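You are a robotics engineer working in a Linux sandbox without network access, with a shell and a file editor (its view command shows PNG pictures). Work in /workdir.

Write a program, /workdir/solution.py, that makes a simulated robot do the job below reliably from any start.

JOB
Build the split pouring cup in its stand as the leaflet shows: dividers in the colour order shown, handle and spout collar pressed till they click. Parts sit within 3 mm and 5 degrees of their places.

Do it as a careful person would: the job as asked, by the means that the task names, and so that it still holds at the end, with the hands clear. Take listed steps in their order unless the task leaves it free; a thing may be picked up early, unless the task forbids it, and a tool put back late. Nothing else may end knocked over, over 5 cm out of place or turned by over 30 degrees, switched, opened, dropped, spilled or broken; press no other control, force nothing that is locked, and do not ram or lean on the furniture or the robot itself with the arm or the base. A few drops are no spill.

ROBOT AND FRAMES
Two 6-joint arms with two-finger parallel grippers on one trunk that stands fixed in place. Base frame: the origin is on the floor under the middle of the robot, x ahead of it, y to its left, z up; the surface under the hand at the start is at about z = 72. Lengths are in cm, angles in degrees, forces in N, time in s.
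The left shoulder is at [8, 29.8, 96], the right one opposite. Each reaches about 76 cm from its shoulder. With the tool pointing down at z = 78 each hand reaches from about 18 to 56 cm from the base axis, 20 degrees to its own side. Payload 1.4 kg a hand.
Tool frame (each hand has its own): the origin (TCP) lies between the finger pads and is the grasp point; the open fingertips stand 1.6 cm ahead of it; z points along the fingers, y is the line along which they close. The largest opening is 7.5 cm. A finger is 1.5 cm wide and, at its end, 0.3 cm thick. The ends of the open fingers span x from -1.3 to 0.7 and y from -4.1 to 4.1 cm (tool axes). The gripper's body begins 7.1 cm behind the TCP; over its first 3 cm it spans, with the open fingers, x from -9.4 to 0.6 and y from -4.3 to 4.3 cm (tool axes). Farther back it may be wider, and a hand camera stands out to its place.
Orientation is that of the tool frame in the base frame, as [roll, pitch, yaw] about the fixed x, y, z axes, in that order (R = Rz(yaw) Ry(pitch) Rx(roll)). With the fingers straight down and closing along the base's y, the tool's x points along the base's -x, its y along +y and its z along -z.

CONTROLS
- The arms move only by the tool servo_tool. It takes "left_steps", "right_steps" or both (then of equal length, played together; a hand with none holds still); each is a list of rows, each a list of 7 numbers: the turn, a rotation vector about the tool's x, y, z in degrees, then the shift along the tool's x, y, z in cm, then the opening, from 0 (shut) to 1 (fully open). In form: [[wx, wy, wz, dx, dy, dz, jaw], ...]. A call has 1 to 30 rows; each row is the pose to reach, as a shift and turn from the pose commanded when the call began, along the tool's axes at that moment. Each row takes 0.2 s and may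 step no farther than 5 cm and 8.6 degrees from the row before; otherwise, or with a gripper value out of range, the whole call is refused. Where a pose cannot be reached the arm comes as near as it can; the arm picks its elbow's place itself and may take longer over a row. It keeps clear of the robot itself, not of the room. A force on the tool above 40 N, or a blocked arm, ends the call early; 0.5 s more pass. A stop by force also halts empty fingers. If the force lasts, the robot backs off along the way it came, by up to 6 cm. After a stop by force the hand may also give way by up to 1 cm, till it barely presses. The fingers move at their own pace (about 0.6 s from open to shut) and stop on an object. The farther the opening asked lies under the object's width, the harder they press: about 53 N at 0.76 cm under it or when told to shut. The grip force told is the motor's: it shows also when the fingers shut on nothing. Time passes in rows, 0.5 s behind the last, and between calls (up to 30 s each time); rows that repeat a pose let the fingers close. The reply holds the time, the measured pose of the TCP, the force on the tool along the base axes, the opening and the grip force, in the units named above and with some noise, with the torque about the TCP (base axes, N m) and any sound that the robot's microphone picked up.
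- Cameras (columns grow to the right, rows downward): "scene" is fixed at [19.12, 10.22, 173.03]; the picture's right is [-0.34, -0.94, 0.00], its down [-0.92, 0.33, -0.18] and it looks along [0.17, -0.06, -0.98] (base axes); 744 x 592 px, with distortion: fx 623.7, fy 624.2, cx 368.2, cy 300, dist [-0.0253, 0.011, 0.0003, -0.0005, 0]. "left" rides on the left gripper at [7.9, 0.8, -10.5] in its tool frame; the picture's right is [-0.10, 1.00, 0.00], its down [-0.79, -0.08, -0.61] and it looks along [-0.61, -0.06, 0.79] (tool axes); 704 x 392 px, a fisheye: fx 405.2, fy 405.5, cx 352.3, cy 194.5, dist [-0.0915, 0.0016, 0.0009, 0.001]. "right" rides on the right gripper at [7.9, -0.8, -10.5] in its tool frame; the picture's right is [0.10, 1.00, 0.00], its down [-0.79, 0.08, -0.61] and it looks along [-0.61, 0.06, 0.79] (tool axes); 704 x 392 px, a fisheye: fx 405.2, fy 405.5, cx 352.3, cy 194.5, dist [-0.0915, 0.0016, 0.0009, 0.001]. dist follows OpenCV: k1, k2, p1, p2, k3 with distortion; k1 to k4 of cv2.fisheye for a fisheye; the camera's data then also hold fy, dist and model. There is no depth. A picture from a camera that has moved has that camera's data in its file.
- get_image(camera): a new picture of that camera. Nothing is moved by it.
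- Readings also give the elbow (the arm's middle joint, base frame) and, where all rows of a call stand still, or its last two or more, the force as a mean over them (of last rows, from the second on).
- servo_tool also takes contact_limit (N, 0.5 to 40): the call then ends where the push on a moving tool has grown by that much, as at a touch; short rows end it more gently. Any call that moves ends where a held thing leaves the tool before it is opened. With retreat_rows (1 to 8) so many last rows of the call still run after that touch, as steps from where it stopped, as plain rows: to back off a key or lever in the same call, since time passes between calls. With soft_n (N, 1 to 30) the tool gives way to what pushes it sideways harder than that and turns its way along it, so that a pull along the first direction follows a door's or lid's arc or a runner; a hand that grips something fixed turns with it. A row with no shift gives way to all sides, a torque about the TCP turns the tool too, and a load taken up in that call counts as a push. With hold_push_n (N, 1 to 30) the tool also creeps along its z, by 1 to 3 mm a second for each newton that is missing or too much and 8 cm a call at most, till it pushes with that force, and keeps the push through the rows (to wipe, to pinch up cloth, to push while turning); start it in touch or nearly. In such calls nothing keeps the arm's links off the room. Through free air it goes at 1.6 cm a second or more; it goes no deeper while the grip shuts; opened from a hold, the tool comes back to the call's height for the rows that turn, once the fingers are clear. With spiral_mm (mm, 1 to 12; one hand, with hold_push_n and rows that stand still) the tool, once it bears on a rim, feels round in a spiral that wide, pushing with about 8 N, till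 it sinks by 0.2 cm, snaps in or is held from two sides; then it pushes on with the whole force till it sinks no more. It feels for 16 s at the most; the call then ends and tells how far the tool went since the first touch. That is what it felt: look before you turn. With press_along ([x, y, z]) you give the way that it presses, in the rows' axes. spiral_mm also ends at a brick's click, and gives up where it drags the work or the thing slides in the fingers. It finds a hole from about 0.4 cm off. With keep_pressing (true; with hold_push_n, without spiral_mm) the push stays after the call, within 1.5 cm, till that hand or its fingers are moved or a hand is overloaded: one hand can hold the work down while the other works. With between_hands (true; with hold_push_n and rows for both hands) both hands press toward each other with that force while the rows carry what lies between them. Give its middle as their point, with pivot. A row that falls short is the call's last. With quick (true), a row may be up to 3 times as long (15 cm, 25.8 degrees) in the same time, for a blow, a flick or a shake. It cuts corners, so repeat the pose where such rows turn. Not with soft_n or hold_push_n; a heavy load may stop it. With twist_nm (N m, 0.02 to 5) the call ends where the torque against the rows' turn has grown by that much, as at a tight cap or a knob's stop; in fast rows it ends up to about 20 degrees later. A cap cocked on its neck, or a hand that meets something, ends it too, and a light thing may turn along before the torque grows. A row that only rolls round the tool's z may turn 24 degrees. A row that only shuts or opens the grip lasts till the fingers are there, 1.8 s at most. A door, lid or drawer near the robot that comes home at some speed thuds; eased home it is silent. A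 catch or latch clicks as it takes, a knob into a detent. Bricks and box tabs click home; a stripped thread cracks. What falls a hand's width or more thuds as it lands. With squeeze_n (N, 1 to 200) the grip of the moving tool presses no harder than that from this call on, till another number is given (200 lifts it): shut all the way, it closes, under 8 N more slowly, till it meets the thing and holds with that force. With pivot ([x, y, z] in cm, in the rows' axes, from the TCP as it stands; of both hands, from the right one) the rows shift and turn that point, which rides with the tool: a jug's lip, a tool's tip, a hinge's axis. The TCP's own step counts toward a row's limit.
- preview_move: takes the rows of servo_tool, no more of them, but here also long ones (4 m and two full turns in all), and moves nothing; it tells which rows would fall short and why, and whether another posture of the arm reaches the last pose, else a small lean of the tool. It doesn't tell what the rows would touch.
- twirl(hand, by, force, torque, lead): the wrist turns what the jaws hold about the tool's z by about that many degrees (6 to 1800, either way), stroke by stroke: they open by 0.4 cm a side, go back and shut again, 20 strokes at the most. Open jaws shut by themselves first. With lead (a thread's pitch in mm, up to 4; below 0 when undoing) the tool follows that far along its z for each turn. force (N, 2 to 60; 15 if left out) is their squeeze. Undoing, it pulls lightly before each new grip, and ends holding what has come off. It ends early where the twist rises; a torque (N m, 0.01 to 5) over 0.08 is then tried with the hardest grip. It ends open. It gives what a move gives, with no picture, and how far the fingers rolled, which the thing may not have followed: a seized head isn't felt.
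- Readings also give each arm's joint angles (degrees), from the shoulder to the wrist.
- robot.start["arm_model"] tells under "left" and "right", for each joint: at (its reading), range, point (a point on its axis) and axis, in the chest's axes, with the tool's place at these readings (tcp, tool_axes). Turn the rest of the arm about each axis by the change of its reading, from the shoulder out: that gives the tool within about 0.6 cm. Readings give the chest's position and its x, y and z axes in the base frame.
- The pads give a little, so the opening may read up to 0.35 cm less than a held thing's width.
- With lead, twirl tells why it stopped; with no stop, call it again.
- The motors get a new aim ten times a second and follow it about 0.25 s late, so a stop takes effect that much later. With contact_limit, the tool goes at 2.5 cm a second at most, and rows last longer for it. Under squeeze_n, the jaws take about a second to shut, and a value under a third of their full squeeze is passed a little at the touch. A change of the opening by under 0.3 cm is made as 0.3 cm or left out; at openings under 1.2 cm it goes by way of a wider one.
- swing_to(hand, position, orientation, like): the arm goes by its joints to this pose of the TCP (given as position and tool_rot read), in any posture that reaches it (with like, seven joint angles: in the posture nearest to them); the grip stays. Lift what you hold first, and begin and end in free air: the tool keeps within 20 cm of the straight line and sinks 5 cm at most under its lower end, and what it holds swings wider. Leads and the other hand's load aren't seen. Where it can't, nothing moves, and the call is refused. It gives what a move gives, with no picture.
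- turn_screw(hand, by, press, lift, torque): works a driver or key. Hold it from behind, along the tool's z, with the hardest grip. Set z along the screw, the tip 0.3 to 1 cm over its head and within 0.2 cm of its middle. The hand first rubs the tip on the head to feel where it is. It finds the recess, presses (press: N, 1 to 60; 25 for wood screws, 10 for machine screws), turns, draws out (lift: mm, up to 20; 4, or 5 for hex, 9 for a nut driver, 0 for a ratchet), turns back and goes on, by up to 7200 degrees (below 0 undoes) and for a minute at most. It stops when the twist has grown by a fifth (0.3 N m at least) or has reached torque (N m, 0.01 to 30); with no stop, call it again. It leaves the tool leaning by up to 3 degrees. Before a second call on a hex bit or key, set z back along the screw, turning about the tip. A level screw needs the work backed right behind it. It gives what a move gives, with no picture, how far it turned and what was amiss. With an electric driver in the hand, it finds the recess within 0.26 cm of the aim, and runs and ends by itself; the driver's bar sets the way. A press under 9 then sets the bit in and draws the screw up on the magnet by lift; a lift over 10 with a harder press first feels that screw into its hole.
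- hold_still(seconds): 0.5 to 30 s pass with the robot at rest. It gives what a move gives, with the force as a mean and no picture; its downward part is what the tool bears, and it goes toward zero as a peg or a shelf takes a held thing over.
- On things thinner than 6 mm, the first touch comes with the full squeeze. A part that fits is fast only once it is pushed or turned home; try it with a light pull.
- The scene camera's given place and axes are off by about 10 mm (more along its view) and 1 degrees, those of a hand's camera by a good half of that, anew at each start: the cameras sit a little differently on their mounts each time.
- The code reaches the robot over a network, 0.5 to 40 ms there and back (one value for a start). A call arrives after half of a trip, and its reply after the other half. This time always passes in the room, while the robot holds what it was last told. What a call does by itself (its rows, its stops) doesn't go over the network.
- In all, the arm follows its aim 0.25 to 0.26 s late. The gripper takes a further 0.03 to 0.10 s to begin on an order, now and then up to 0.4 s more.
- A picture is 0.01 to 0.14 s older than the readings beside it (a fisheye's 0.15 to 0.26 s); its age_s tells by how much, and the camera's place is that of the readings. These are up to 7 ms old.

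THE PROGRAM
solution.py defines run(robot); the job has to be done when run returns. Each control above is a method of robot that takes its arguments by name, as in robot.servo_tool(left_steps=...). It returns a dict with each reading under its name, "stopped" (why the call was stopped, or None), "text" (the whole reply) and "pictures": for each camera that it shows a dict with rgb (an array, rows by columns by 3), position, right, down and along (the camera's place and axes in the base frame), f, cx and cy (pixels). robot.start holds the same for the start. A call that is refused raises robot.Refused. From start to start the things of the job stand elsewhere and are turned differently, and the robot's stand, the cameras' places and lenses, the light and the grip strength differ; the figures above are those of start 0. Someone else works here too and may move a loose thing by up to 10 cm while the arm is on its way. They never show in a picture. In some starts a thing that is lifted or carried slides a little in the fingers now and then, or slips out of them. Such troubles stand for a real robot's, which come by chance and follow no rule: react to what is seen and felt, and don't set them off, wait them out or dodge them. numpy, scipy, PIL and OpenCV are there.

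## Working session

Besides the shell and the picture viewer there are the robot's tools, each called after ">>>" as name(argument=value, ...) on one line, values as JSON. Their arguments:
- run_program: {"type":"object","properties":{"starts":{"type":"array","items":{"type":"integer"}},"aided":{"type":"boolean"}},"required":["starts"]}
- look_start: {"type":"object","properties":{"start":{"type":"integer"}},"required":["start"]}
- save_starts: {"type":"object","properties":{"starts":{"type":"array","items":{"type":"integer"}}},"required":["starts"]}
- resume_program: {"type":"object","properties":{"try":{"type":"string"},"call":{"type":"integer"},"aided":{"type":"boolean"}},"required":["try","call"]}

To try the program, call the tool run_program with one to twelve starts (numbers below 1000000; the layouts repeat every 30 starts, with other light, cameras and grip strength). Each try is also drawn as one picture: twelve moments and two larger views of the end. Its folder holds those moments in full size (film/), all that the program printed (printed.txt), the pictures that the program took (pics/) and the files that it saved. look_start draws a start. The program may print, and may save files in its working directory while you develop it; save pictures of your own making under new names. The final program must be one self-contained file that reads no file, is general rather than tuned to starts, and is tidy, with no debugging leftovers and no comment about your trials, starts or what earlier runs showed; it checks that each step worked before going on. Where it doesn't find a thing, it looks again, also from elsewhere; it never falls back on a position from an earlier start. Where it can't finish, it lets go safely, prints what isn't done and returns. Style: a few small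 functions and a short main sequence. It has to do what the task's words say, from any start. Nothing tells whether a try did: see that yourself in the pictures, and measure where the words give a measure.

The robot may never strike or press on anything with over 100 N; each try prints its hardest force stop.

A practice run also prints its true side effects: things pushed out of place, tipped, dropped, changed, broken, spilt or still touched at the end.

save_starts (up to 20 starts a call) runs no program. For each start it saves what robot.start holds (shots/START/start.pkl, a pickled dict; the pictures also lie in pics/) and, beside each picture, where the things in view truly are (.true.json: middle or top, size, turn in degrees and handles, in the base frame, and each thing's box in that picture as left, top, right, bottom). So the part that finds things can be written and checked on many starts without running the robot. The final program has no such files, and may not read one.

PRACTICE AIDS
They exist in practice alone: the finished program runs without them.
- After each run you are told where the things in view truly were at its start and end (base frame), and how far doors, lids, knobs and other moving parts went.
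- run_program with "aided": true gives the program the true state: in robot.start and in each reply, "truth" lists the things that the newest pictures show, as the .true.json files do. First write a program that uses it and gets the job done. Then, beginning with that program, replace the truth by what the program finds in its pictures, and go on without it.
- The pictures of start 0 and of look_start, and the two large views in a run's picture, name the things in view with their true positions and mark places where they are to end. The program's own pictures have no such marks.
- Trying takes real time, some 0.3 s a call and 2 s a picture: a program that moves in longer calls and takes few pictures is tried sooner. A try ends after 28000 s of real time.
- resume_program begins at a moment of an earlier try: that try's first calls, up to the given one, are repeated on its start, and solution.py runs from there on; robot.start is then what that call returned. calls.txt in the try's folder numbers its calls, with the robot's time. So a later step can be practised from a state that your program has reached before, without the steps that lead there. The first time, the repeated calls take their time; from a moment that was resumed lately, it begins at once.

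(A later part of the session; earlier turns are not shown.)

```bash
cd /workdir && ls -la . src dev && wc -l src/*.py && cat src/a_geometry.py src/b_models.py
```

```text
.:
total 44
drwxr-xr-x 10 agent agent 4096 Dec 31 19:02 .
drwxr-xr-x 22 root  root  4096 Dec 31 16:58 ..
drwxr-xr-x  3 agent agent 4096 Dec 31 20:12 dev
drwxr-xr-x  2 agent agent 4096 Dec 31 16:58 pics
drwxr-xr-x 26 agent agent 4096 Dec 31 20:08 runs
drwxr-xr-x 32 agent agent 4096 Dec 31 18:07 shots
-rw-r--r--  1 agent agent  987 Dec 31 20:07 solution.py
drwxr-xr-x  2 agent agent 4096 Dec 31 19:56 src
drwxr-xr-x  2 agent agent 4096 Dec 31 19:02 src_old
drwxr-xr-x  3 agent agent 4096 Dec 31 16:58 start0
drwxr-xr-x  2 agent agent 4096 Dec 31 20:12 v

dev:
total 232
drwxr-xr-x  3 agent agent 4096 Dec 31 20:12 .
drwxr-xr-x 10 agent agent 4096 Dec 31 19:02 ..
drwxr-xr-x  2 agent agent 4096 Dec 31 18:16 __pycache__
-rw-r--r--  1 agent agent 1940 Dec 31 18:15 cam.py
-rw-r--r--  1 agent agent  440 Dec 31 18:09 crop.py
-rw-r--r--  1 agent agent 4824 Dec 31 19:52 env.py
-rw-r--r--  1 agent agent 9784 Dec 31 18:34 fit.py
-rw-r--r--  1 agent agent 2007 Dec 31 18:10 kin.py
-rw-r--r--  1 agent agent 4600 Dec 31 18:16 lib0.py
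-rw-r--r--  1 agent agent  614 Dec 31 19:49 logs.py
-rw-r--r--  1 agent agent 1060 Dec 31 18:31 m_body.py
-rw-r--r--  1 agent agent 1019 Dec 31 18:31 m_body2.py
-rw-r--r--  1 agent agent  935 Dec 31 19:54 m_c.py
-rw-r--r--  1 agent agent 1262 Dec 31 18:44 m_collar.py
-rw-r--r--  1 agent agent  838 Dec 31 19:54 m_d.py
-rw-r--r--  1 agent agent 1753 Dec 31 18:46 m_err.py
-rw-r--r--  1 agent agent 1621 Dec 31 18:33 m_fing.py
-rw-r--r--  1 agent agent 4331 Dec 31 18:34 m_fing2.py
-rw-r--r--  1 agent agent 1548 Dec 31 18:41 m_gauge.py
-rw-r--r--  1 agent agent 1613 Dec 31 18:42 m_gauge2.py
-rw-r--r--  1 agent agent  929 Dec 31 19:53 m_h.py
-rw-r--r--  1 agent agent  889 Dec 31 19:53 m_h2.py
-rw-r--r--  1 agent agent 2080 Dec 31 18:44 m_hold.py
-rw-r--r--  1 agent agent  706 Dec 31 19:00 m_k.py
-rw-r--r--  1 agent agent 1030 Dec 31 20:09 m_leaf.py
-rw-r--r--  1 agent agent 1631 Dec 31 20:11 m_leaf2.py
-rw-r--r--  1 agent agent  855 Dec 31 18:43 m_stand.py
-rw-r--r--  1 agent agent  831 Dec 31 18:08 mont.py
-rw-r--r--  1 agent agent 1043 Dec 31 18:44 old.py
-rw-r--r--  1 agent agent 2450 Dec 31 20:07 s_insert.py
-rw-r--r--  1 agent agent 1092 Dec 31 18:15 sheet.py
-rw-r--r--  1 agent agent 1129 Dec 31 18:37 show.py
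-rw-r--r--  1 agent agent 3366 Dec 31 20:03 sim.py
-rw-r--r--  1 agent agent  697 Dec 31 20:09 surv.py
-rw-r--r--  1 agent agent  877 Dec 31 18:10 t1.py
-rw-r--r--  1 agent agent  812 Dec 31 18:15 t2.py
-rw-r--r--  1 agent agent  319 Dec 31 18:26 t3.py
-rw-r--r--  1 agent agent  364 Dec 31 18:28 t4.py
-rw-r--r--  1 agent agent  402 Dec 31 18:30 t5.py
-rw-r--r--  1 agent agent 1671 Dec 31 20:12 t_find.py
-rw-r--r--  1 agent agent  378 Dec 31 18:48 t_ik.py
-rw-r--r--  1 agent agent 1006 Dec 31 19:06 t_plan.py
-rw-r--r--  1 agent agent  826 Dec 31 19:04 t_plan2.py
-rw-r--r--  1 agent agent 1044 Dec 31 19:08 t_plan3.py
-rw-r--r--  1 agent agent  865 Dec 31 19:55 t_rep.py
-rw-r--r--  1 agent agent  605 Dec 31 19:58 t_route.py
-rw-r--r--  1 agent agent  729 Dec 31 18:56 t_s2.py
-rw-r--r--  1 agent agent  950 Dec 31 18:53 t_search.py
-rw-r--r--  1 agent agent  807 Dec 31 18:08 tab.py
-rw-r--r--  1 agent agent  242 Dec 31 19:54 v_c.py
-rw-r--r--  1 agent agent  243 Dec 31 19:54 v_d.py
-rw-r--r--  1 agent agent  211 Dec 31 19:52 v_h.py
-rw-r--r--  1 agent agent  248 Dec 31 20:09 v_s.py

src:
total 72
drwxr-xr-x  2 agent agent  4096 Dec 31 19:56 .
drwxr-xr-x 10 agent agent  4096 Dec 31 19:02 ..
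-rw-r--r--  1 agent agent  5712 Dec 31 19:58 a_geometry.py
-rw-r--r--  1 agent agent  5185 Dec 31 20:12 b_models.py
-rw-r--r--  1 agent agent 11215 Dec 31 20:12 c_vision.py
-rw-r--r--  1 agent agent  8490 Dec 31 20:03 d_arm.py
-rw-r--r--  1 agent agent 10776 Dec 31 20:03 e_bench.py
-rw-r--r--  1 agent agent  5261 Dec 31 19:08 f_plan.py
-rw-r--r--  1 agent agent  1107 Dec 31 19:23 g_handle.py
  147 src/a_geometry.py
   94 src/b_models.py
  199 src/c_vision.py
  166 src/d_arm.py
  195 src/e_bench.py
   89 src/f_plan.py
   26 src/g_handle.py
  916 total
import functools
import itertools

import cv2
import numpy as np
from numpy.linalg import inv, norm
from scipy.optimize import least_squares
from scipy.sparse.csgraph import dijkstra
from scipy.spatial import ConvexHull
from scipy.spatial.transform import Rotation


# ---------------------------------------------------------------- geometry
# Poses are 4x4 matrices. A twist is a shift (cm) and a rotation vector (degrees).

SKEW = np.cross(np.eye(3), np.eye(3)[:, None]).reshape(3, 9)


def frame(position, axes):
    T = np.zeros(np.broadcast_shapes(np.shape(position)[:-1], axes.shape[:-2]) + (4, 4))
    T[..., :3, :3], T[..., :3, 3], T[..., 3, 3] = axes, position, 1
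    return T


def pose(position=(0, 0, 0), rotation=(0, 0, 0)):
    vector = np.radians(rotation)
    cross = (vector @ SKEW).reshape(vector.shape[:-1] + (3, 3))
    angle = norm(vector, axis=-1)[..., None, None] + 1e-12
    return frame(position, np.eye(3) + np.sin(angle) / angle * cross + (1 - np.cos(angle)) / angle ** 2 * cross @ cross)


def turned(axis, angle):
    return pose(rotation=np.multiply.outer(angle, np.eye(3)[axis]))


def raised(height):
    return pose(np.multiply.outer(height, (0, 0, 1)))


def moved(twist):
    return pose(twist[..., :3], twist[..., 3:])


def twist_of(T):
    return np.concatenate([T[..., :3, 3], Rotation.from_matrix(T[..., :3, :3]).as_rotvec(degrees=True)], -1)


def apply(T, points):
    shift = T[:3, 3] if T.ndim == 2 else T[..., None, :3, 3]
    return np.asarray(points, T.dtype) @ T[..., :3, :3].swapaxes(-1, -2) + shift


def yaw_of(T):
    return np.degrees(np.arctan2(T[..., 1, 0] - T[..., 0, 1], T[..., 0, 0] + T[..., 1, 1]))


def upright(T, pivot):
    """The pose T, set level about a point given in its own frame."""
    return pose(apply(T, pivot), (0, 0, yaw_of(T))) @ pose(-pivot)


def between(a, b, shares):
    """Poses along the straight way from a to b."""
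    way = np.multiply.outer(shares, twist_of(inv(a) @ b))
    return a @ moved(way)


def unit(v):
    return v / (norm(v, axis=-1, keepdims=True) + 1e-12)


def spread(shift, angle):
    """Covariance of a twist with these standard deviations."""
    return np.diag(np.r_[np.ones(3) * shift, np.ones(3) * angle] ** 2)


def carried(cov, T):
    """Covariance of a twist, given in the frame that T maps from, in the frame it maps to."""
    A = np.kron(np.eye(2), T[:3, :3])
    A[:3, 3:] = np.radians(np.cross(T[:3, 3], T[:3, :3].T).T)
    return A @ cov @ A.T


def box(x0, x1, y0, y1, z0, z1):
    return np.array(list(itertools.product((x0, x1), (y0, y1), (z0, z1))), float)


def mirrored(axis, *solids):
    return [s * np.where(np.arange(3) == axis, k, 1) for s in solids for k in (1, -1)]


class Shape:
    """A union of convex solids, with points along its edges."""

    def __init__(self, solids, tint=None, step=0.35):
        self.solids, self.tint = solids, tint
        planes, points, ways = [], [], []
        for corners in solids:
            hull = ConvexHull(corners)
            faces = hull.equations
            planes.append(faces[np.unique(faces.round(4) + 0, axis=0, return_index=True)[1]])
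            for (i, k), j in np.ndenumerate(hull.neighbors):
                if j > i and faces[i, :3] @ faces[j, :3] < 0.985:
                    a, b = corners[np.delete(hull.simplices[i], k)]
                    n = max(1, round(norm(b - a) / step))
                    points += [a + (b - a) * (t + 0.5) / n for t in range(n)]
                    ways += [unit(b - a)] * n
        most = max(map(len, planes))
        self.planes = np.array([np.resize(p, (most, 4)) for p in planes], np.float32)
        points, ways = np.array(points), np.array(ways)
        u = unit(np.cross(ways, [0.31, 0.57, 0.76]))
        ring = [np.cos(a) * u + np.sin(a) * np.cross(ways, u) for a in np.arange(24) * np.pi / 12]
        inside = sum(self.distance(points + 0.03 * r) < 1e-5 for r in ring)
        real = (inside != 12) & (inside < 22)
        self.points, self.ways = points[real], ways[real]
        self.corners = np.unique(np.vstack(solids), axis=0)
        self.probes = np.vstack([self.corners, self.points[::max(1, round(1.2 / step))]])
        self.centre = (self.corners.min(0) + self.corners.max(0)) / 2
        self.radius = norm(self.corners - self.centre, axis=1).max()

    def heights(self, points):
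        flat = self.planes.reshape(-1, 4)
        values = flat[:, :3] @ np.float32(points).reshape(-1, 3).T + flat[:, 3:]
        return values.reshape(*self.planes.shape[:2], -1)

    def distance(self, points):
        """Lower bound of each point's distance from the shape; negative inside."""
        return self.heights(points).max(1).min(0)

    def hides(self, points, eye, grow=-0.01):
        a, b = self.heights(points) - grow, self.heights(eye) - grow
        crossing = a / (a - b + 1e-9)
        enter = np.where(a > b, crossing, 0).max(1)
        leave = np.where(a <= b, crossing, 1).min(1)
        return (np.maximum(enter, 0) < np.minimum(leave, 1)).any(0)


def clearance(parts, obstacles, most=5.0):
    """The least distance, up to a bound, of parts from obstacles. Both are (shape, pose); a part has many poses."""
    least = np.full(len(parts[0][1]), most)
    for (shape, places), (other, place) in itertools.product(parts, obstacles):
        relative = np.float32(inv(place) @ places)
        near = np.flatnonzero((other.distance(apply(relative, [shape.centre])) < shape.radius + most) & (least > 0))
        if len(near):
            for a, b, T in ((shape, other, relative[near]), (other, shape, inv(relative[near]))):
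                least[near] = np.minimum(least[near], b.distance(apply(T, a.probes)).reshape(len(near), -1).min(1))
    return least
# ---------------------------------------------------------------- shapes (cm)

GREY = (0.0, 0.0)
FINGER = ((1.6, -0.29, 0.34), (0.5, -1.64, 0.52), (-1.2, -3.2, 0.87), (-2.8, -4.63, 1.57),
          (-4.0, -6.16, 2.08), (-4.91, -8.45, 2.43), (-6.2, -9.4, 2.43))  # z, back, thickness


@functools.lru_cache(None)
def fingers(width):
    cuts = [[(x, y + width / 2, z) for x in (0.67, back) for y in (0.075 - 0.059 * z, thick)]
            for z, back, thick in FINGER]
    return Shape(mirrored(1, *(np.array(a + b) for a, b in zip(cuts, cuts[1:]))), GREY, 0.25)


PALM = Shape([box(-9.4, 0.5, -4.6, 4.6, -10, -5.2)], step=9)
HAND = Shape([box(-9.4, 0.7, -4.7, 4.7, -10.5, -5.6), box(-7.8, -1, -3.4, 3.4, -21, -10.5),
              box(0.7, 7.5, -1.3, 1.3, -12.2, -10.3), box(6.8, 9.8, -2, 2, -12.6, -9.5)], step=2)
FOREARM_SHAPE = Shape([box(-4, 4, -4, 4, 8, 29)], step=4)
WRIST_SHAPE = Shape([box(-8.5, 3.5, -3.5, 3.5, -3, 11)], step=4)


def prism(corners, z0, z1):
    return np.array([(x, y, z) for x, y in corners for z in (z0, z1)], float)


def make_body():
    walls = (mirrored(0, box(5.75, 6, -2.7, 2.7, 0.17, 8.5)) + mirrored(1, box(-5.75, 5.75, 2.45, 2.7, 0.17, 8.5))
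             + [box(-5.75, 5.75, -2.45, 2.45, 0.17, 0.42)])
    socket = mirrored(0, box(0.88, 1.13, -3.96, -2.7, 4, 6.58)) + [box(-0.88, 0.88, -3.96, -3.71, 4, 6.58)]
    return Shape(walls + socket, GREY)


def make_collar():
    ring = ([box(-6.25, 6.25, -2.95, -2.73, 0, 2.31), box(-6.25, 6.25, 2.73, 2.95, 0, 1.06)]
            + mirrored(0, box(6.02, 6.25, -2.73, 2.95, 0, 2.31), box(5.74, 6.02, -2.73, 2.73, 0.8, 1.06))
            + mirrored(1, box(-5.74, 5.74, 2.44, 2.73, 0.8, 1.06)))
    wing = np.vstack([prism([(6.25, 2.95), (6.1, 2.77)], 0.8, 2.31), prism([(1.69, 6.1), (1.3, 6.1)], 1.78, 2.79)])
    tray = np.vstack([prism([(6.02, 2.95), (-6.02, 2.95)], 0.8, 1.06), prism([(1.3, 6.1), (-1.3, 6.1)], 1.78, 2.06)])
    return Shape(ring + mirrored(0, wing) + [tray], SLATE)


def bevelled(bevel, *bounds):
    return np.vstack([box(*(bounds + bevel * np.repeat(1 - axis, 2) * np.tile((1, -1), 3))) for axis in np.eye(3)])


def make_handle():
    peg = np.vstack([box(-0.8, 0.8, -0.4, 0.4, 0.3, 2.4), box(-0.62, 0.62, -0.22, 0.22, 0, 0)])
    return Shape([peg, bevelled(0.14, -0.8, 0.8, -4.6, 0.4, 2.4, 3.38),
                  bevelled(0.18, -0.8, 0.8, -4.6, -3.4, -2.6, 2.5)], SLATE, 0.3)


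def make_divider(tint):
    plate = np.vstack([box(-0.15, 0.15, -2.35, 2.35, 0.4, 7.9), box(-0.05, 0.05, -1.95, 1.95, 0, 0)])
    return Shape([plate, box(-0.15, 0.15, -1.3, 1.3, 7.9, 9.9)], tint)


SLATE, WOOD = (-0.19, 0.1), (0.19, -0.27)
TINTS = {'teal': (-1.15, 0.04), 'blue': (-0.7, 0.6), 'red': (1.15, -0.18), 'yellow': (0.2, -1.3), 'purple': (0.34, 0.68)}
SHAPES = {
    'body': make_body(),
    'collar': make_collar(),
    'stand': Shape([box(-7.6, 7.6, -4.26, 4.26, 0, 0.85), box(-6.7, 6.7, 2.83, 3.42, 0.85, 3.9)] + mirrored(
        0, box(6.18, 6.7, -3.38, 2.83, 0.85, 2.3), box(3.54, 6.18, -3.38, -2.84, 0.85, 2.3)), GREY),
    'holder': Shape([box(-11.8, 11.8, -3.6, 3.6, 0, 2.56), box(8.12, 10.48, 1.28, 2.92, 2.56, 8.2)], WOOD),
    'handle': make_handle(),
    'leaflet': Shape([np.array([(x, y, z) for x in (-21, 21) for y, z in ((0, 0), (14, 26.5), (19, 0))])], GREY, 1),
    **{colour: make_divider(tint) for colour, tint in TINTS.items()},
}

SHEET = turned(0, 62)  # the leaflet's face, and on it the outlines of its bolder drawings
PRINT = Shape([apply(SHEET, prism(outline, -0.05, 0)) for outline in (
    [(-19.4, 18.3), (-17.1, 21.3), (-11, 19.5), (-10.5, 17.9), (-12.6, 15.9)],
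    [(-8.4, 22.2), (-6.5, 23.2), (-1.5, 21.8), (-1.6, 17.5), (-8.3, 17.5)],
    [(-9.5, 16.3), (-8.3, 17.5), (-1.6, 17.5), (-0.4, 16.8), (-2.5, 14.2)],
    [(-7, 10.6), (-4, 12.2), (-1, 12.4), (2.1, 9.8), (2, 4.8), (-6.8, 5.2)],
    [(-8.4, 3.9), (-6.8, 5.2), (2, 4.8), (3.4, 4.3), (0.6, 1.2)],
    [(7, 3.8), (7, 10.1), (18.2, 10.1), (18.2, 3.8)],
    [(12.1, 1.1), (13.2, 1.1), (13.2, 3.8), (12.1, 3.8)],
    [(-19.3, 27.3), (7.4, 27.3), (7.4, 29.1), (-19.3, 29.1)])], GREY, 0.8)
SWATCHES = apply(SHEET, [[(3.35 + 0.85 * k, 21.5 - 0.2 * k + up, 0) for up in (-0.6, 0, 0.6)]
                         + [(1.12 * k - 4.5, 10.5 - 0.34 * k + up, 0) for up in (-0.2, 0.2)] for k in range(5)])

TABLE = 72.0
FURNITURE = [(Shape([box(0, 130, -70, 90, -5, 0)], step=200), raised(TABLE)),
             (Shape([box(-17, 16.5, -45, 45, 81.5, 88.5)], step=5), np.eye(4))]  # the table and the robot's chest
SLOTS = [pose((x, 0, 0.6)) for x in (-9.8, -6.2, -2.6, 1.0, 4.6)]  # in the holder
POST = pose((9.3, 2.1, 5.65))
RACK = Shape(SHAPES['holder'].solids + [apply(POST, s) for s in SHAPES['handle'].solids]
             + [apply(T, s) for T in SLOTS for s in SHAPES['red'].solids], step=0.9)
UNKNOWN = Shape([box(17, 130, -70, 90, 0, 27)], step=200), raised(TABLE)
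PATCH = Shape([box(x - 1, x + 1, y - 1, y + 1, 0, 6) for x in (-11, 0, 11) for y in (-11, 0, 11)], step=2)
LEVELS = {'stand': TABLE + 0.3, 'holder': TABLE, 'body': TABLE, 'collar': TABLE}
BODY_SEAT, HANDLE_SEAT, COLLAR_SEAT = raised(0.85), pose((0, -3.2, 4.18)), raised(7.7)
GROOVES = [pose((1.9 * k, 0, 0.42)) for k in range(-2, 3)]
```

```bash
cd /workdir && cat src/c_vision.py src/d_arm.py
```

```text
# ---------------------------------------------------------------- vision

class Picture:
    """A fisheye picture of a hand camera."""

    def __init__(self, data):
        self.rgb = np.float32(data['rgb'])
        self.size = np.array(self.rgb.shape[1::-1])
        self.focal = np.array([data['f'], data['fy']], np.float32)
        self.centre = np.array([data['cx'], data['cy']], np.float32)
        self.lens = np.float32(data['dist'])
        axes = Rotation.from_matrix(np.c_[data['right'], data['down'], data['along']])
        self.pose = frame(data['position'], axes.as_matrix())
        self.light = cv2.GaussianBlur((self.rgb / 128) ** 2.2, (0, 0), 0.5)
        logs = np.log(cv2.GaussianBlur(self.rgb, (0, 0), 0.9) + 8)
        chroma = logs[..., ::2] - logs[..., 1:2]
        grey = norm(chroma, axis=2) < np.percentile(norm(chroma, axis=2), 60)
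        self.chroma = chroma - np.median(chroma[grey], axis=0)
        self.blockers, self.maps = [], {}

    def project(self, points):
        r = np.hypot(points[..., 0], points[..., 1]) + 1e-9
        angle = np.arctan2(r, points[..., 2])
        bent = angle * (1 + angle ** 2 * np.polyval(self.lens[::-1], angle ** 2))
        return points[..., :2] * (bent / r)[..., None] * self.focal + self.centre

    def likeness(self, tint):
        """How well each pixel matches a colour, from 0 to 1."""
        if tint is None:
            return np.ones(self.rgb.shape[:2], np.float32)
        if tint not in self.maps:
            off = self.chroma - np.float32(tint)
            along = off @ np.float32(unit(np.array(tint)))
            across = ((off ** 2).sum(2) - along ** 2) / (0.08 + 0.2 * norm(tint)) ** 2
            along /= 0.6 * norm(tint) + 0.03
            self.maps[tint] = np.exp(-0.5 * (across ** 2 + along ** 4)).astype(np.float32)
        return self.maps[tint]

    def edge_maps(self, tint):
        """For twelve directions, at half size: how near an edge of a thing of that colour is."""
        if ('edges', tint) not in self.maps:
            soft = cv2.GaussianBlur(self.rgb, (0, 0), 1.2)
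            gx, gy = cv2.Sobel(soft, -1, 1, 0) / 8, cv2.Sobel(soft, -1, 0, 1) / 8
            xx, xy, yy = (cv2.GaussianBlur(p.mean(2), (0, 0), 1) for p in (gx * gx, gx * gy, gy * gy))
            strength = 1 - np.exp(-(np.hypot(xx - yy, 2 * xy) ** 0.5 - 0.5).clip(0) / 2)
            strength *= cv2.dilate(self.likeness(tint), np.ones((5, 5)))
            strength, angle = strength[::2, ::2], 0.5 * np.arctan2(2 * xy, xx - yy)[::2, ::2]
            maps = np.array([
                cv2.GaussianBlur(cv2.dilate(strength * np.cos(angle - a) ** 16, np.ones((3, 3))), (0, 0), 1.3)
                for a in np.float32(np.arange(12) * np.pi / 12)])
            self.maps['edges', tint] = np.pad(maps - maps.mean(0), ((0, 0), (1, 1), (1, 1)))
        return self.maps['edges', tint]

    def visible(self, shape, T, blockers=()):
        """Indices of the shape's edge points in plain view; T maps it into the camera's frame."""
        points = apply(T, shape.points)
        pixels = self.project(points)
        seen = np.flatnonzero((points[:, 2] > 1) & ((pixels > 3) & (pixels < self.size - 4)).all(1))
        seen = seen[self.unhidden(points[seen], [b for b in [*self.blockers, *blockers] if b[0] is not shape])]
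        return seen[~shape.hides(shape.points[seen], inv(T)[:3, 3])]

    def unhidden(self, points, blockers):
        seen = np.arange(len(points))
        for shape, place in blockers:
            back = inv(place)
            seen = seen[~shape.hides(apply(back, points[seen]), back[:3, 3], 0.08)]
        return seen

    def outline(self, shape, T, seen):
        """Pixels and normals of these edge points."""
        pixels = self.project(apply(T, shape.points[seen]))
        along = unit(self.project(apply(T, shape.points[seen] + 0.01 * shape.ways[seen])) - pixels)
        return pixels, along[:, ::-1] * [-1, 1]

    def sides(self, shape, T, seen):
        """Whether the shape's colour is to be expected on either side of these edge points."""
        if shape.tint == GREY:
            return np.zeros((2, len(seen), 1), bool)
        eye = inv(T)[:3, 3]
        rays = shape.points[seen] - eye
        across = unit(np.cross(rays, shape.ways[seen])) * 0.3 / self.focal[0]
        return np.array([shape.hides(eye + 90 * (unit(rays) + k * across), eye, 0) for k in (-1, 1)])[..., None]

    def edges(self, pixels, normals, reach, likeness, sides):
        """Offsets and strengths of the clearest edges met along each normal."""
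        steps = np.arange(-reach - 2, reach + 2.1, 0.5)
        sideways = np.arange(-4, 5, 2)[:, None] * normals[:, None, None, ::-1] * [1, -1]
        grid = pixels[:, None, None] + steps[:, None, None] * normals[:, None, None] + sideways
        grid = np.float32(grid).reshape(len(pixels), -1, 2)
        light, match = (
            cv2.remap(image, grid, None, cv2.INTER_CUBIC, borderMode=cv2.BORDER_REPLICATE)
            .reshape(len(pixels), len(steps), 5, -1).mean(2) for image in (self.light, likeness))
        slope = norm(light[:, 2:] - light[:, :-2], axis=2)
        a, b, c = slope[:, 2:-4], slope[:, 3:-3], slope[:, 4:-2]
        contrast = 34 * b / (light[:, 4:-4].max(2).clip(0) + 0.01) ** 0.55
        strength = (1 - np.exp(-(contrast - 0.7).clip(0) / 2.5)) * (b >= a) * (b > c)
        match = np.array([match[:, :-8, 0], match[:, 8:, 0]]).clip(0, 1)
        strength *= np.where(sides.any(0), np.where(sides, match, 1 - 0.6 * match).min(0), match.max(0))
        offsets = steps[4:-4] + 0.25 * (a - c) / np.minimum(a - 2 * b + c, -1e-6)
        best = np.argsort(-strength, axis=1)[:, :2 + int(reach) // 2]
        return np.take_along_axis(offsets, best, 1), np.take_along_axis(strength, best, 1)


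def linearise(picture, shape, T, blockers, reach):
    """Edge offsets round the shape's outline, and how a twist of the shape changes them."""
    seen = picture.visible(shape, T, blockers)
    if len(seen) < 4:
        return np.zeros((1, 6)), np.zeros((1, 2 + int(reach) // 2)), np.zeros((1, 2 + int(reach) // 2))
    pixels, normals = picture.outline(shape, T, seen)
    shifted = [picture.project(apply(T @ moved(d), shape.points[seen])) for d in 0.01 * np.eye(6)]
    slopes = np.stack([((s - pixels) * normals).sum(1) / 0.01 for s in shifted], 1)
    return (slopes, *picture.edges(pixels, normals, reach, picture.likeness(shape.tint), picture.sides(shape, T, seen)))


def align(slopes, offsets, strengths, starts, mean, cov, widths):
    """Lets each starting twist settle on the edges; gives the best one, its information and score."""
    prior, x = inv(cov), starts
    outer = (slopes[:, :, None] * slopes[:, None, :]).reshape(len(slopes), -1)
    for width in widths:
        pull = strengths * np.exp(-0.5 * ((offsets - (x @ slopes.T)[..., None]) / width) ** 2)
        share = pull / (pull.sum(2, keepdims=True) + 0.3) / (2 * width) ** 2
        info = (share.sum(2) @ outer).reshape(-1, 6, 6)
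        x = np.linalg.solve(info + prior, ((share * offsets).sum(2) @ slopes + prior @ mean)[..., None])[..., 0]
    support = pull.max(2).sum(1)
    best = np.argmax(support - (((x - mean) @ prior) * (x - mean)).sum(1))
    return x[best], info[best] + prior, support[best]


class Sighting:
    """A fitted pose, its covariance, and how many edge points, and which share of them, bear it out."""

    def __init__(self, T, cov, support=0.0, score=0.0):
        self.T, self.cov, self.support, self.score = T, cov, support, score


def fit(shape, views, guess, cov, start=None):
    """Fits a shape to pictures. A view is (picture, map from the guess's frame to the camera, blockers)."""
    T, random = guess if start is None else start, np.random.default_rng(0)
    for reach, tries, widths in ((9, 40, (2.5, 2, 2, 1.5, 1.5, 1.2, 1, 1)), (4, 12, (1.5, 1.2, 1, 1, 0.8, 0.8)),
                                 (2, 1, (0.8, 0.7, 0.7, 0.7))):
        parts = [linearise(picture, shape, to_camera @ T, blockers, reach) for picture, to_camera, blockers in views]
        slopes, offsets, strengths = (np.vstack(p) for p in zip(*parts))
        near = inv(inv(cov) + slopes.T @ slopes / len(slopes) * 20 / reach ** 2)
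        starts = random.multivariate_normal(np.zeros(6), near, tries) * (np.arange(tries) > 0)[:, None]
        x, info, support = align(slopes, offsets, strengths, starts, twist_of(inv(T) @ guess), cov, widths)
        T = T @ moved(x)
    return Sighting(T, inv(info), support, support / max(len(slopes), 20))


def rank(shape, view, T, moves):
    """A rough score for each of many small moves of the shape from the pose T."""
    picture, to_camera, blockers = view
    seen = picture.visible(shape, to_camera @ T, blockers)
    if len(seen) < 10:
        return np.zeros(len(moves))
    some = seen[::1 + len(seen) // 120]
    normals = picture.outline(shape, to_camera @ T, some)[1]
    channel = np.round(np.arctan2(normals[:, 1], normals[:, 0]) * 12 / np.pi).astype(int) % 12
    points = apply(np.float32(to_camera @ T @ moves), shape.points[some])
    maps = picture.edge_maps(shape.tint)
    cells = (picture.project(points) / 2 + 1.5).astype(int).clip(0, np.array(maps.shape[:0:-1]) - 1)
    return maps[channel, cells[..., 1], cells[..., 0]].mean(1) * len(seen) ** 0.5


def scatter(cov, count, seed=0):
    twists = np.random.default_rng(seed).multivariate_normal(np.zeros(6), cov, count)
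    return moved(twists * (np.arange(count) > 0)[:, None])


def locate(shape, views, guess, cov, tries=4):
    """Like fit, for a guess that may be off by many pixels."""
    moves, found = scatter(cov * 1.5, 5000), []
    for k in np.argsort(-sum(rank(shape, view, guess, moves) for view in views))[:tries]:
        T = guess @ moves[k]
        for seed, shrink in enumerate((0.2, 0.05)):
            closer = scatter(cov * shrink, 600, seed)
            T = T @ closer[np.argmax(sum(rank(shape, view, T, closer) for view in views))]
        found.append(fit(shape, views, guess, cov, start=T))
    return max(found, key=lambda sighting: sighting.support)


def search(shape, view, near, radius, yaws):
    """The likeliest poses of a shape that stands on the table within a radius of a place."""
    picture, to_camera, _ = view
    cells = np.arange(-(radius // 8), radius // 8 + 1) * 8
    grid = pose([(x, y, 0) for x in np.arange(-6, 6.1) for y in np.arange(-6, 6.1) if np.hypot(x, y) < 5.7])
    rough = []
    for x, y in itertools.product(near[0] + cells, near[1] + cells):
        middle = apply(to_camera, (x, y, TABLE + shape.centre[2]))
        if norm(middle) < 70 and (abs(picture.project(middle) / picture.size - 0.5) < 0.55).all():
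            for T in pose((x, y, TABLE)) @ turned(2, yaws):
                scores = rank(shape, view, T, grid)
                rough.append((scores.max(), T @ grid[scores.argmax()]))
    distinct = []
    for _, T in sorted(rough, key=lambda r: -r[0])[:80]:
        if all(norm(twist_of(inv(T) @ other) / [3, 3, 3, 20, 20, 20]) > 1 for other in distinct):
            distinct.append(T)
    found = [locate(shape, [view], T, spread((0.8, 0.8, 1), (2.5, 2.5, 4)), 1) for T in distinct[:8]]
    return sorted(found, key=lambda sighting: -sighting.support * sighting.score)
# ---------------------------------------------------------------- arms
# Joints: heading, shoulder, elbow, wrist pitch, wrist yaw, roll (degrees).

UPPER_ARM, FOREARM, ELBOW_BEND, WRIST_LINK = 26.4, 25.22, 13.76, 7.39
WRIST = np.array([-4.4, 0, -16.62])
LINKS = np.array([(0, 0, 0), (2, 0, 0), (0, 0, UPPER_ARM), (0, 0, FOREARM), (0, 0, WRIST_LINK), (0, 0, 0)])
AXES = np.array([(0, 0, 1), (0, 1, 0), (0, 1, 0), (0, 1, 0), (-1, 0, 0), (0, 0, -1)])
LOWEST, HIGHEST = np.array([-110, -40, 30, -70, -65, -115]), np.array([110, 105, 150, 76, 65, 115])
FRICTION = np.array([0.2, 0.75, 0.45, 0.5, 0.28, 0.3])  # degrees by which a joint trails its command
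STIFFNESS = np.radians([8000, 8000, 8000, 1000, 1000, 1000])  # N cm per degree
DOWN = turned(1, 180)
REST = np.array([0, -10, 95, 65, 0, 0])
OPENING = 7.5
MOUNTS = {'left': pose((7.95, 0.78, -10.48), (-28.45, -31.38, 91.78)),
          'right': pose((7.95, -0.78, -10.48), (-30.6, -27.7, 81.05))}


class Trouble(Exception):
    """A step did not work out."""


def chain(base, joints):
    """The pose of each link, and last of the tool."""
    links = [pose(base)]
    for offset, axis, angle in zip(LINKS, AXES, np.moveaxis(joints + [0, 0, -ELBOW_BEND, ELBOW_BEND, 0, 0], -1, 0)):
        links.append(links[-1] @ pose(offset, np.multiply.outer(angle, axis)))
    return links[1:] + [links[-1] @ pose(-WRIST)]


def inverse(base, T):
    """Joint angles for tool poses. Out of reach, the elbow angle falls below its limit."""
    wrist = T[..., :3, 3] + T[..., :3, :3] @ WRIST - base
    heading = np.arctan2(wrist[..., 1], wrist[..., 0])
    c, s, M = np.cos(heading)[..., None], np.sin(heading)[..., None], T[..., :3, :3] * [-1, 1, -1]
    out, side = c * M[..., 0, :] + s * M[..., 1, :], c * M[..., 1, :] - s * M[..., 0, :]
    pitch = np.arctan2(out[..., 2], M[..., 2, 2]) + np.pi
    r = np.hypot(wrist[..., 0], wrist[..., 1]) - LINKS[1, 0] - WRIST_LINK * np.sin(pitch)
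    z = wrist[..., 2] - WRIST_LINK * np.cos(pitch)
    cosine = (r ** 2 + z ** 2 - UPPER_ARM ** 2 - FOREARM ** 2) / (2 * UPPER_ARM * FOREARM)
    bend = np.arccos(cosine.clip(-1, 1)) - (cosine - 1).clip(0)
    shoulder = np.arctan2(r, z) - np.arctan2(FOREARM * np.sin(bend), UPPER_ARM + FOREARM * np.cos(bend))
    elbow = bend + np.radians(ELBOW_BEND)
    return np.degrees(np.stack([heading, shoulder, elbow, pitch - shoulder - elbow,
                                -np.arcsin(side[..., 2].clip(-1, 1)), np.arctan2(side[..., 0], side[..., 1])], -1))


def slack(joints):
    """Degrees left to the nearest joint limit."""
    return np.minimum(joints - LOWEST, HIGHEST - joints).min(-1)


class Arm:
    """One arm, driven by joint angles that allow for its friction and for the errors of its readings."""

    def __init__(self, robot, side):
        self.robot, self.side = robot, side
        self.base = np.array([6, 30 if side == 'left' else -30, 96])
        self.offsets, self.sag, self.friction = np.zeros(6), np.zeros(6), FRICTION.copy()
        self.jaw, self.held, self.grip = OPENING, None, None
        self.note(robot.start)
        self.command = self.reading
        self.picture, self.mount = Picture(robot.start['pictures'][side]), MOUNTS[side]
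        self.find_mount([self.picture])

    def note(self, reply):
        self.text, self.width = reply['text'], reply[self.side + '_width']
        axes = Rotation.from_euler('xyz', reply[self.side + '_tool_rot'], degrees=True).as_matrix()
        self.reading = inverse(self.base, frame(reply[self.side + '_position'], axes))

    def find_mount(self, pictures):
        """Finds how the camera sits, from the open fingers in its pictures."""
        guess = inv(MOUNTS[self.side])
        views = [(picture, np.eye(4), [(PALM, guess)]) for picture in pictures]
        self.mount = inv(locate(fingers(OPENING), views, guess, carried(spread(0.5, 0.4), inv(guess))).T)

    @property
    def joints(self):
        return self.reading + self.offsets

    @property
    def tool(self):
        return chain(self.base, self.joints)[-1]

    def solve(self, T):
        return inverse(self.base, T)

    def hand(self, T, width=None):
        """The shapes that ride with the tool, and their poses."""
        parts = [(HAND, T), (fingers(round(self.width if width is None else width, 1)), T)]
        return parts + [(SHAPES[self.held], T @ inv(self.grip))] if self.held else parts

    def bulk(self, joints=None, width=None):
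        links = chain(self.base, self.joints if joints is None else joints)
        return self.hand(links[-1], width) + [(FOREARM_SHAPE, links[2]), (WRIST_SHAPE, links[3])]

    def send(self, commands, **options):
        """Plays rows of joint commands. Gives the reason of a stop, if there was one."""
        ends = np.array([self.command, *commands])
        tools = chain(self.base, ends)[-1]
        counts = 1 + norm(twist_of(inv(tools[:-1]) @ tools[1:]) / [4.5, 4.5, 4.5, 8, 8, 8], axis=1).astype(int)
        commands = np.vstack([np.linspace(a, b, n + 1)[1:] for a, b, n in zip(ends, ends[1:], counts)])
        for rows in np.split(commands, range(30, len(commands), 30)):
            steps = twist_of(inv(chain(self.base, self.command)[-1]) @ chain(self.base, rows)[-1])
            steps = [[*step[3:], *step[:3], self.jaw / OPENING] for step in steps.tolist()]
            reply = self.robot.servo_tool(**{self.side + '_steps': steps}, **options)
            self.note(reply)
            stopped = reply['stopped'] or ('out of reach' if 'out of reach' in self.text else None)
            self.command = self.reading if stopped else rows[-1]
            if stopped:
                return stopped

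    def bearing(self, joints, force, point):
        """How far the commands must lie beyond the joint angles for a force at a point."""
        links = np.array(chain(self.base, joints)[:6])
        axes = (links[:, :3, :3] @ AXES[..., None])[..., 0]
        return np.cross(axes, point - links[:, :3, 3]) @ force / STIFFNESS

    def follow(self, path, free=True, extra=0.0, **options):
        """Goes through joint angles. In free air it learns how far the joints trail."""
        way = ((path[-1] - self.joints) / 0.08).round().clip(-1, 1)
        commands = path - self.offsets + self.sag + way * self.friction + extra
        stopped = self.send([*commands, commands[-1]], **options)
        if free:
            short = (path[-1] - self.joints) * abs(way)
            if stopped or abs(short).max() > 3:
                self.send([self.reading + self.sag])
                raise Trouble(f'the {self.side} arm was held up')
            self.sag = (self.sag + 0.35 * short).clip(-1, 1)
            self.friction = (self.friction + 0.12 * short * way).clip(0.5 * FRICTION, 2 * FRICTION)
        return stopped

    def shares(self, a, b, pace):
        """Eased steps from one set of joint angles to another, of about so many cm a row at the most."""
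        tools = chain(self.base, a + np.linspace(0, 1, 9)[:, None] * (b - a))[-1]
        steps = twist_of(inv(tools[:-1]) @ tools[1:])
        count = int(11 * max(norm(steps[:, :3], axis=1).max(), norm(steps[:, 3:], axis=1).max() / 1.8) / pace) + 1
        even = np.arange(1, count + 1) / count
        return even - 0.35 * np.sin(2 * np.pi * even) / (2 * np.pi)

    def swing(self, joints):
        self.follow(self.joints + self.shares(self.joints, joints, 3.0)[:, None] * (joints - self.joints))

    def line(self, T, pace=1.5, **options):
        path = self.solve(between(self.tool, T, self.shares(self.joints, self.solve(T), pace)))
        if slack(path).min() < -8:
            raise Trouble(f'the {self.side} arm cannot reach')
        return self.follow(path, **options)

    def settle(self, T, tolerance=0.1, point=(0, 0, 0)):
        """Corrects until a point that rides with the tool is where the pose T puts it."""
        for _ in range(10):
            self.line(T)
            error = norm((apply(self.tool, point) - apply(T, point)) * [1, 1, 0.5])
            if error < tolerance:
                return
        if error > 0.4:
            raise Trouble(f'the {self.side} arm does not get to its place')

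    def set_jaw(self, width, **options):
        self.jaw = width
        self.send([self.command] * 3, **options)

    def look(self):
        self.picture = Picture(self.robot.get_image(camera=self.side)['pictures'][self.side])
        self.picture.blockers = [(fingers(round(self.width, 1)), inv(self.mount)), (PALM, inv(self.mount))]
        return self.picture
```

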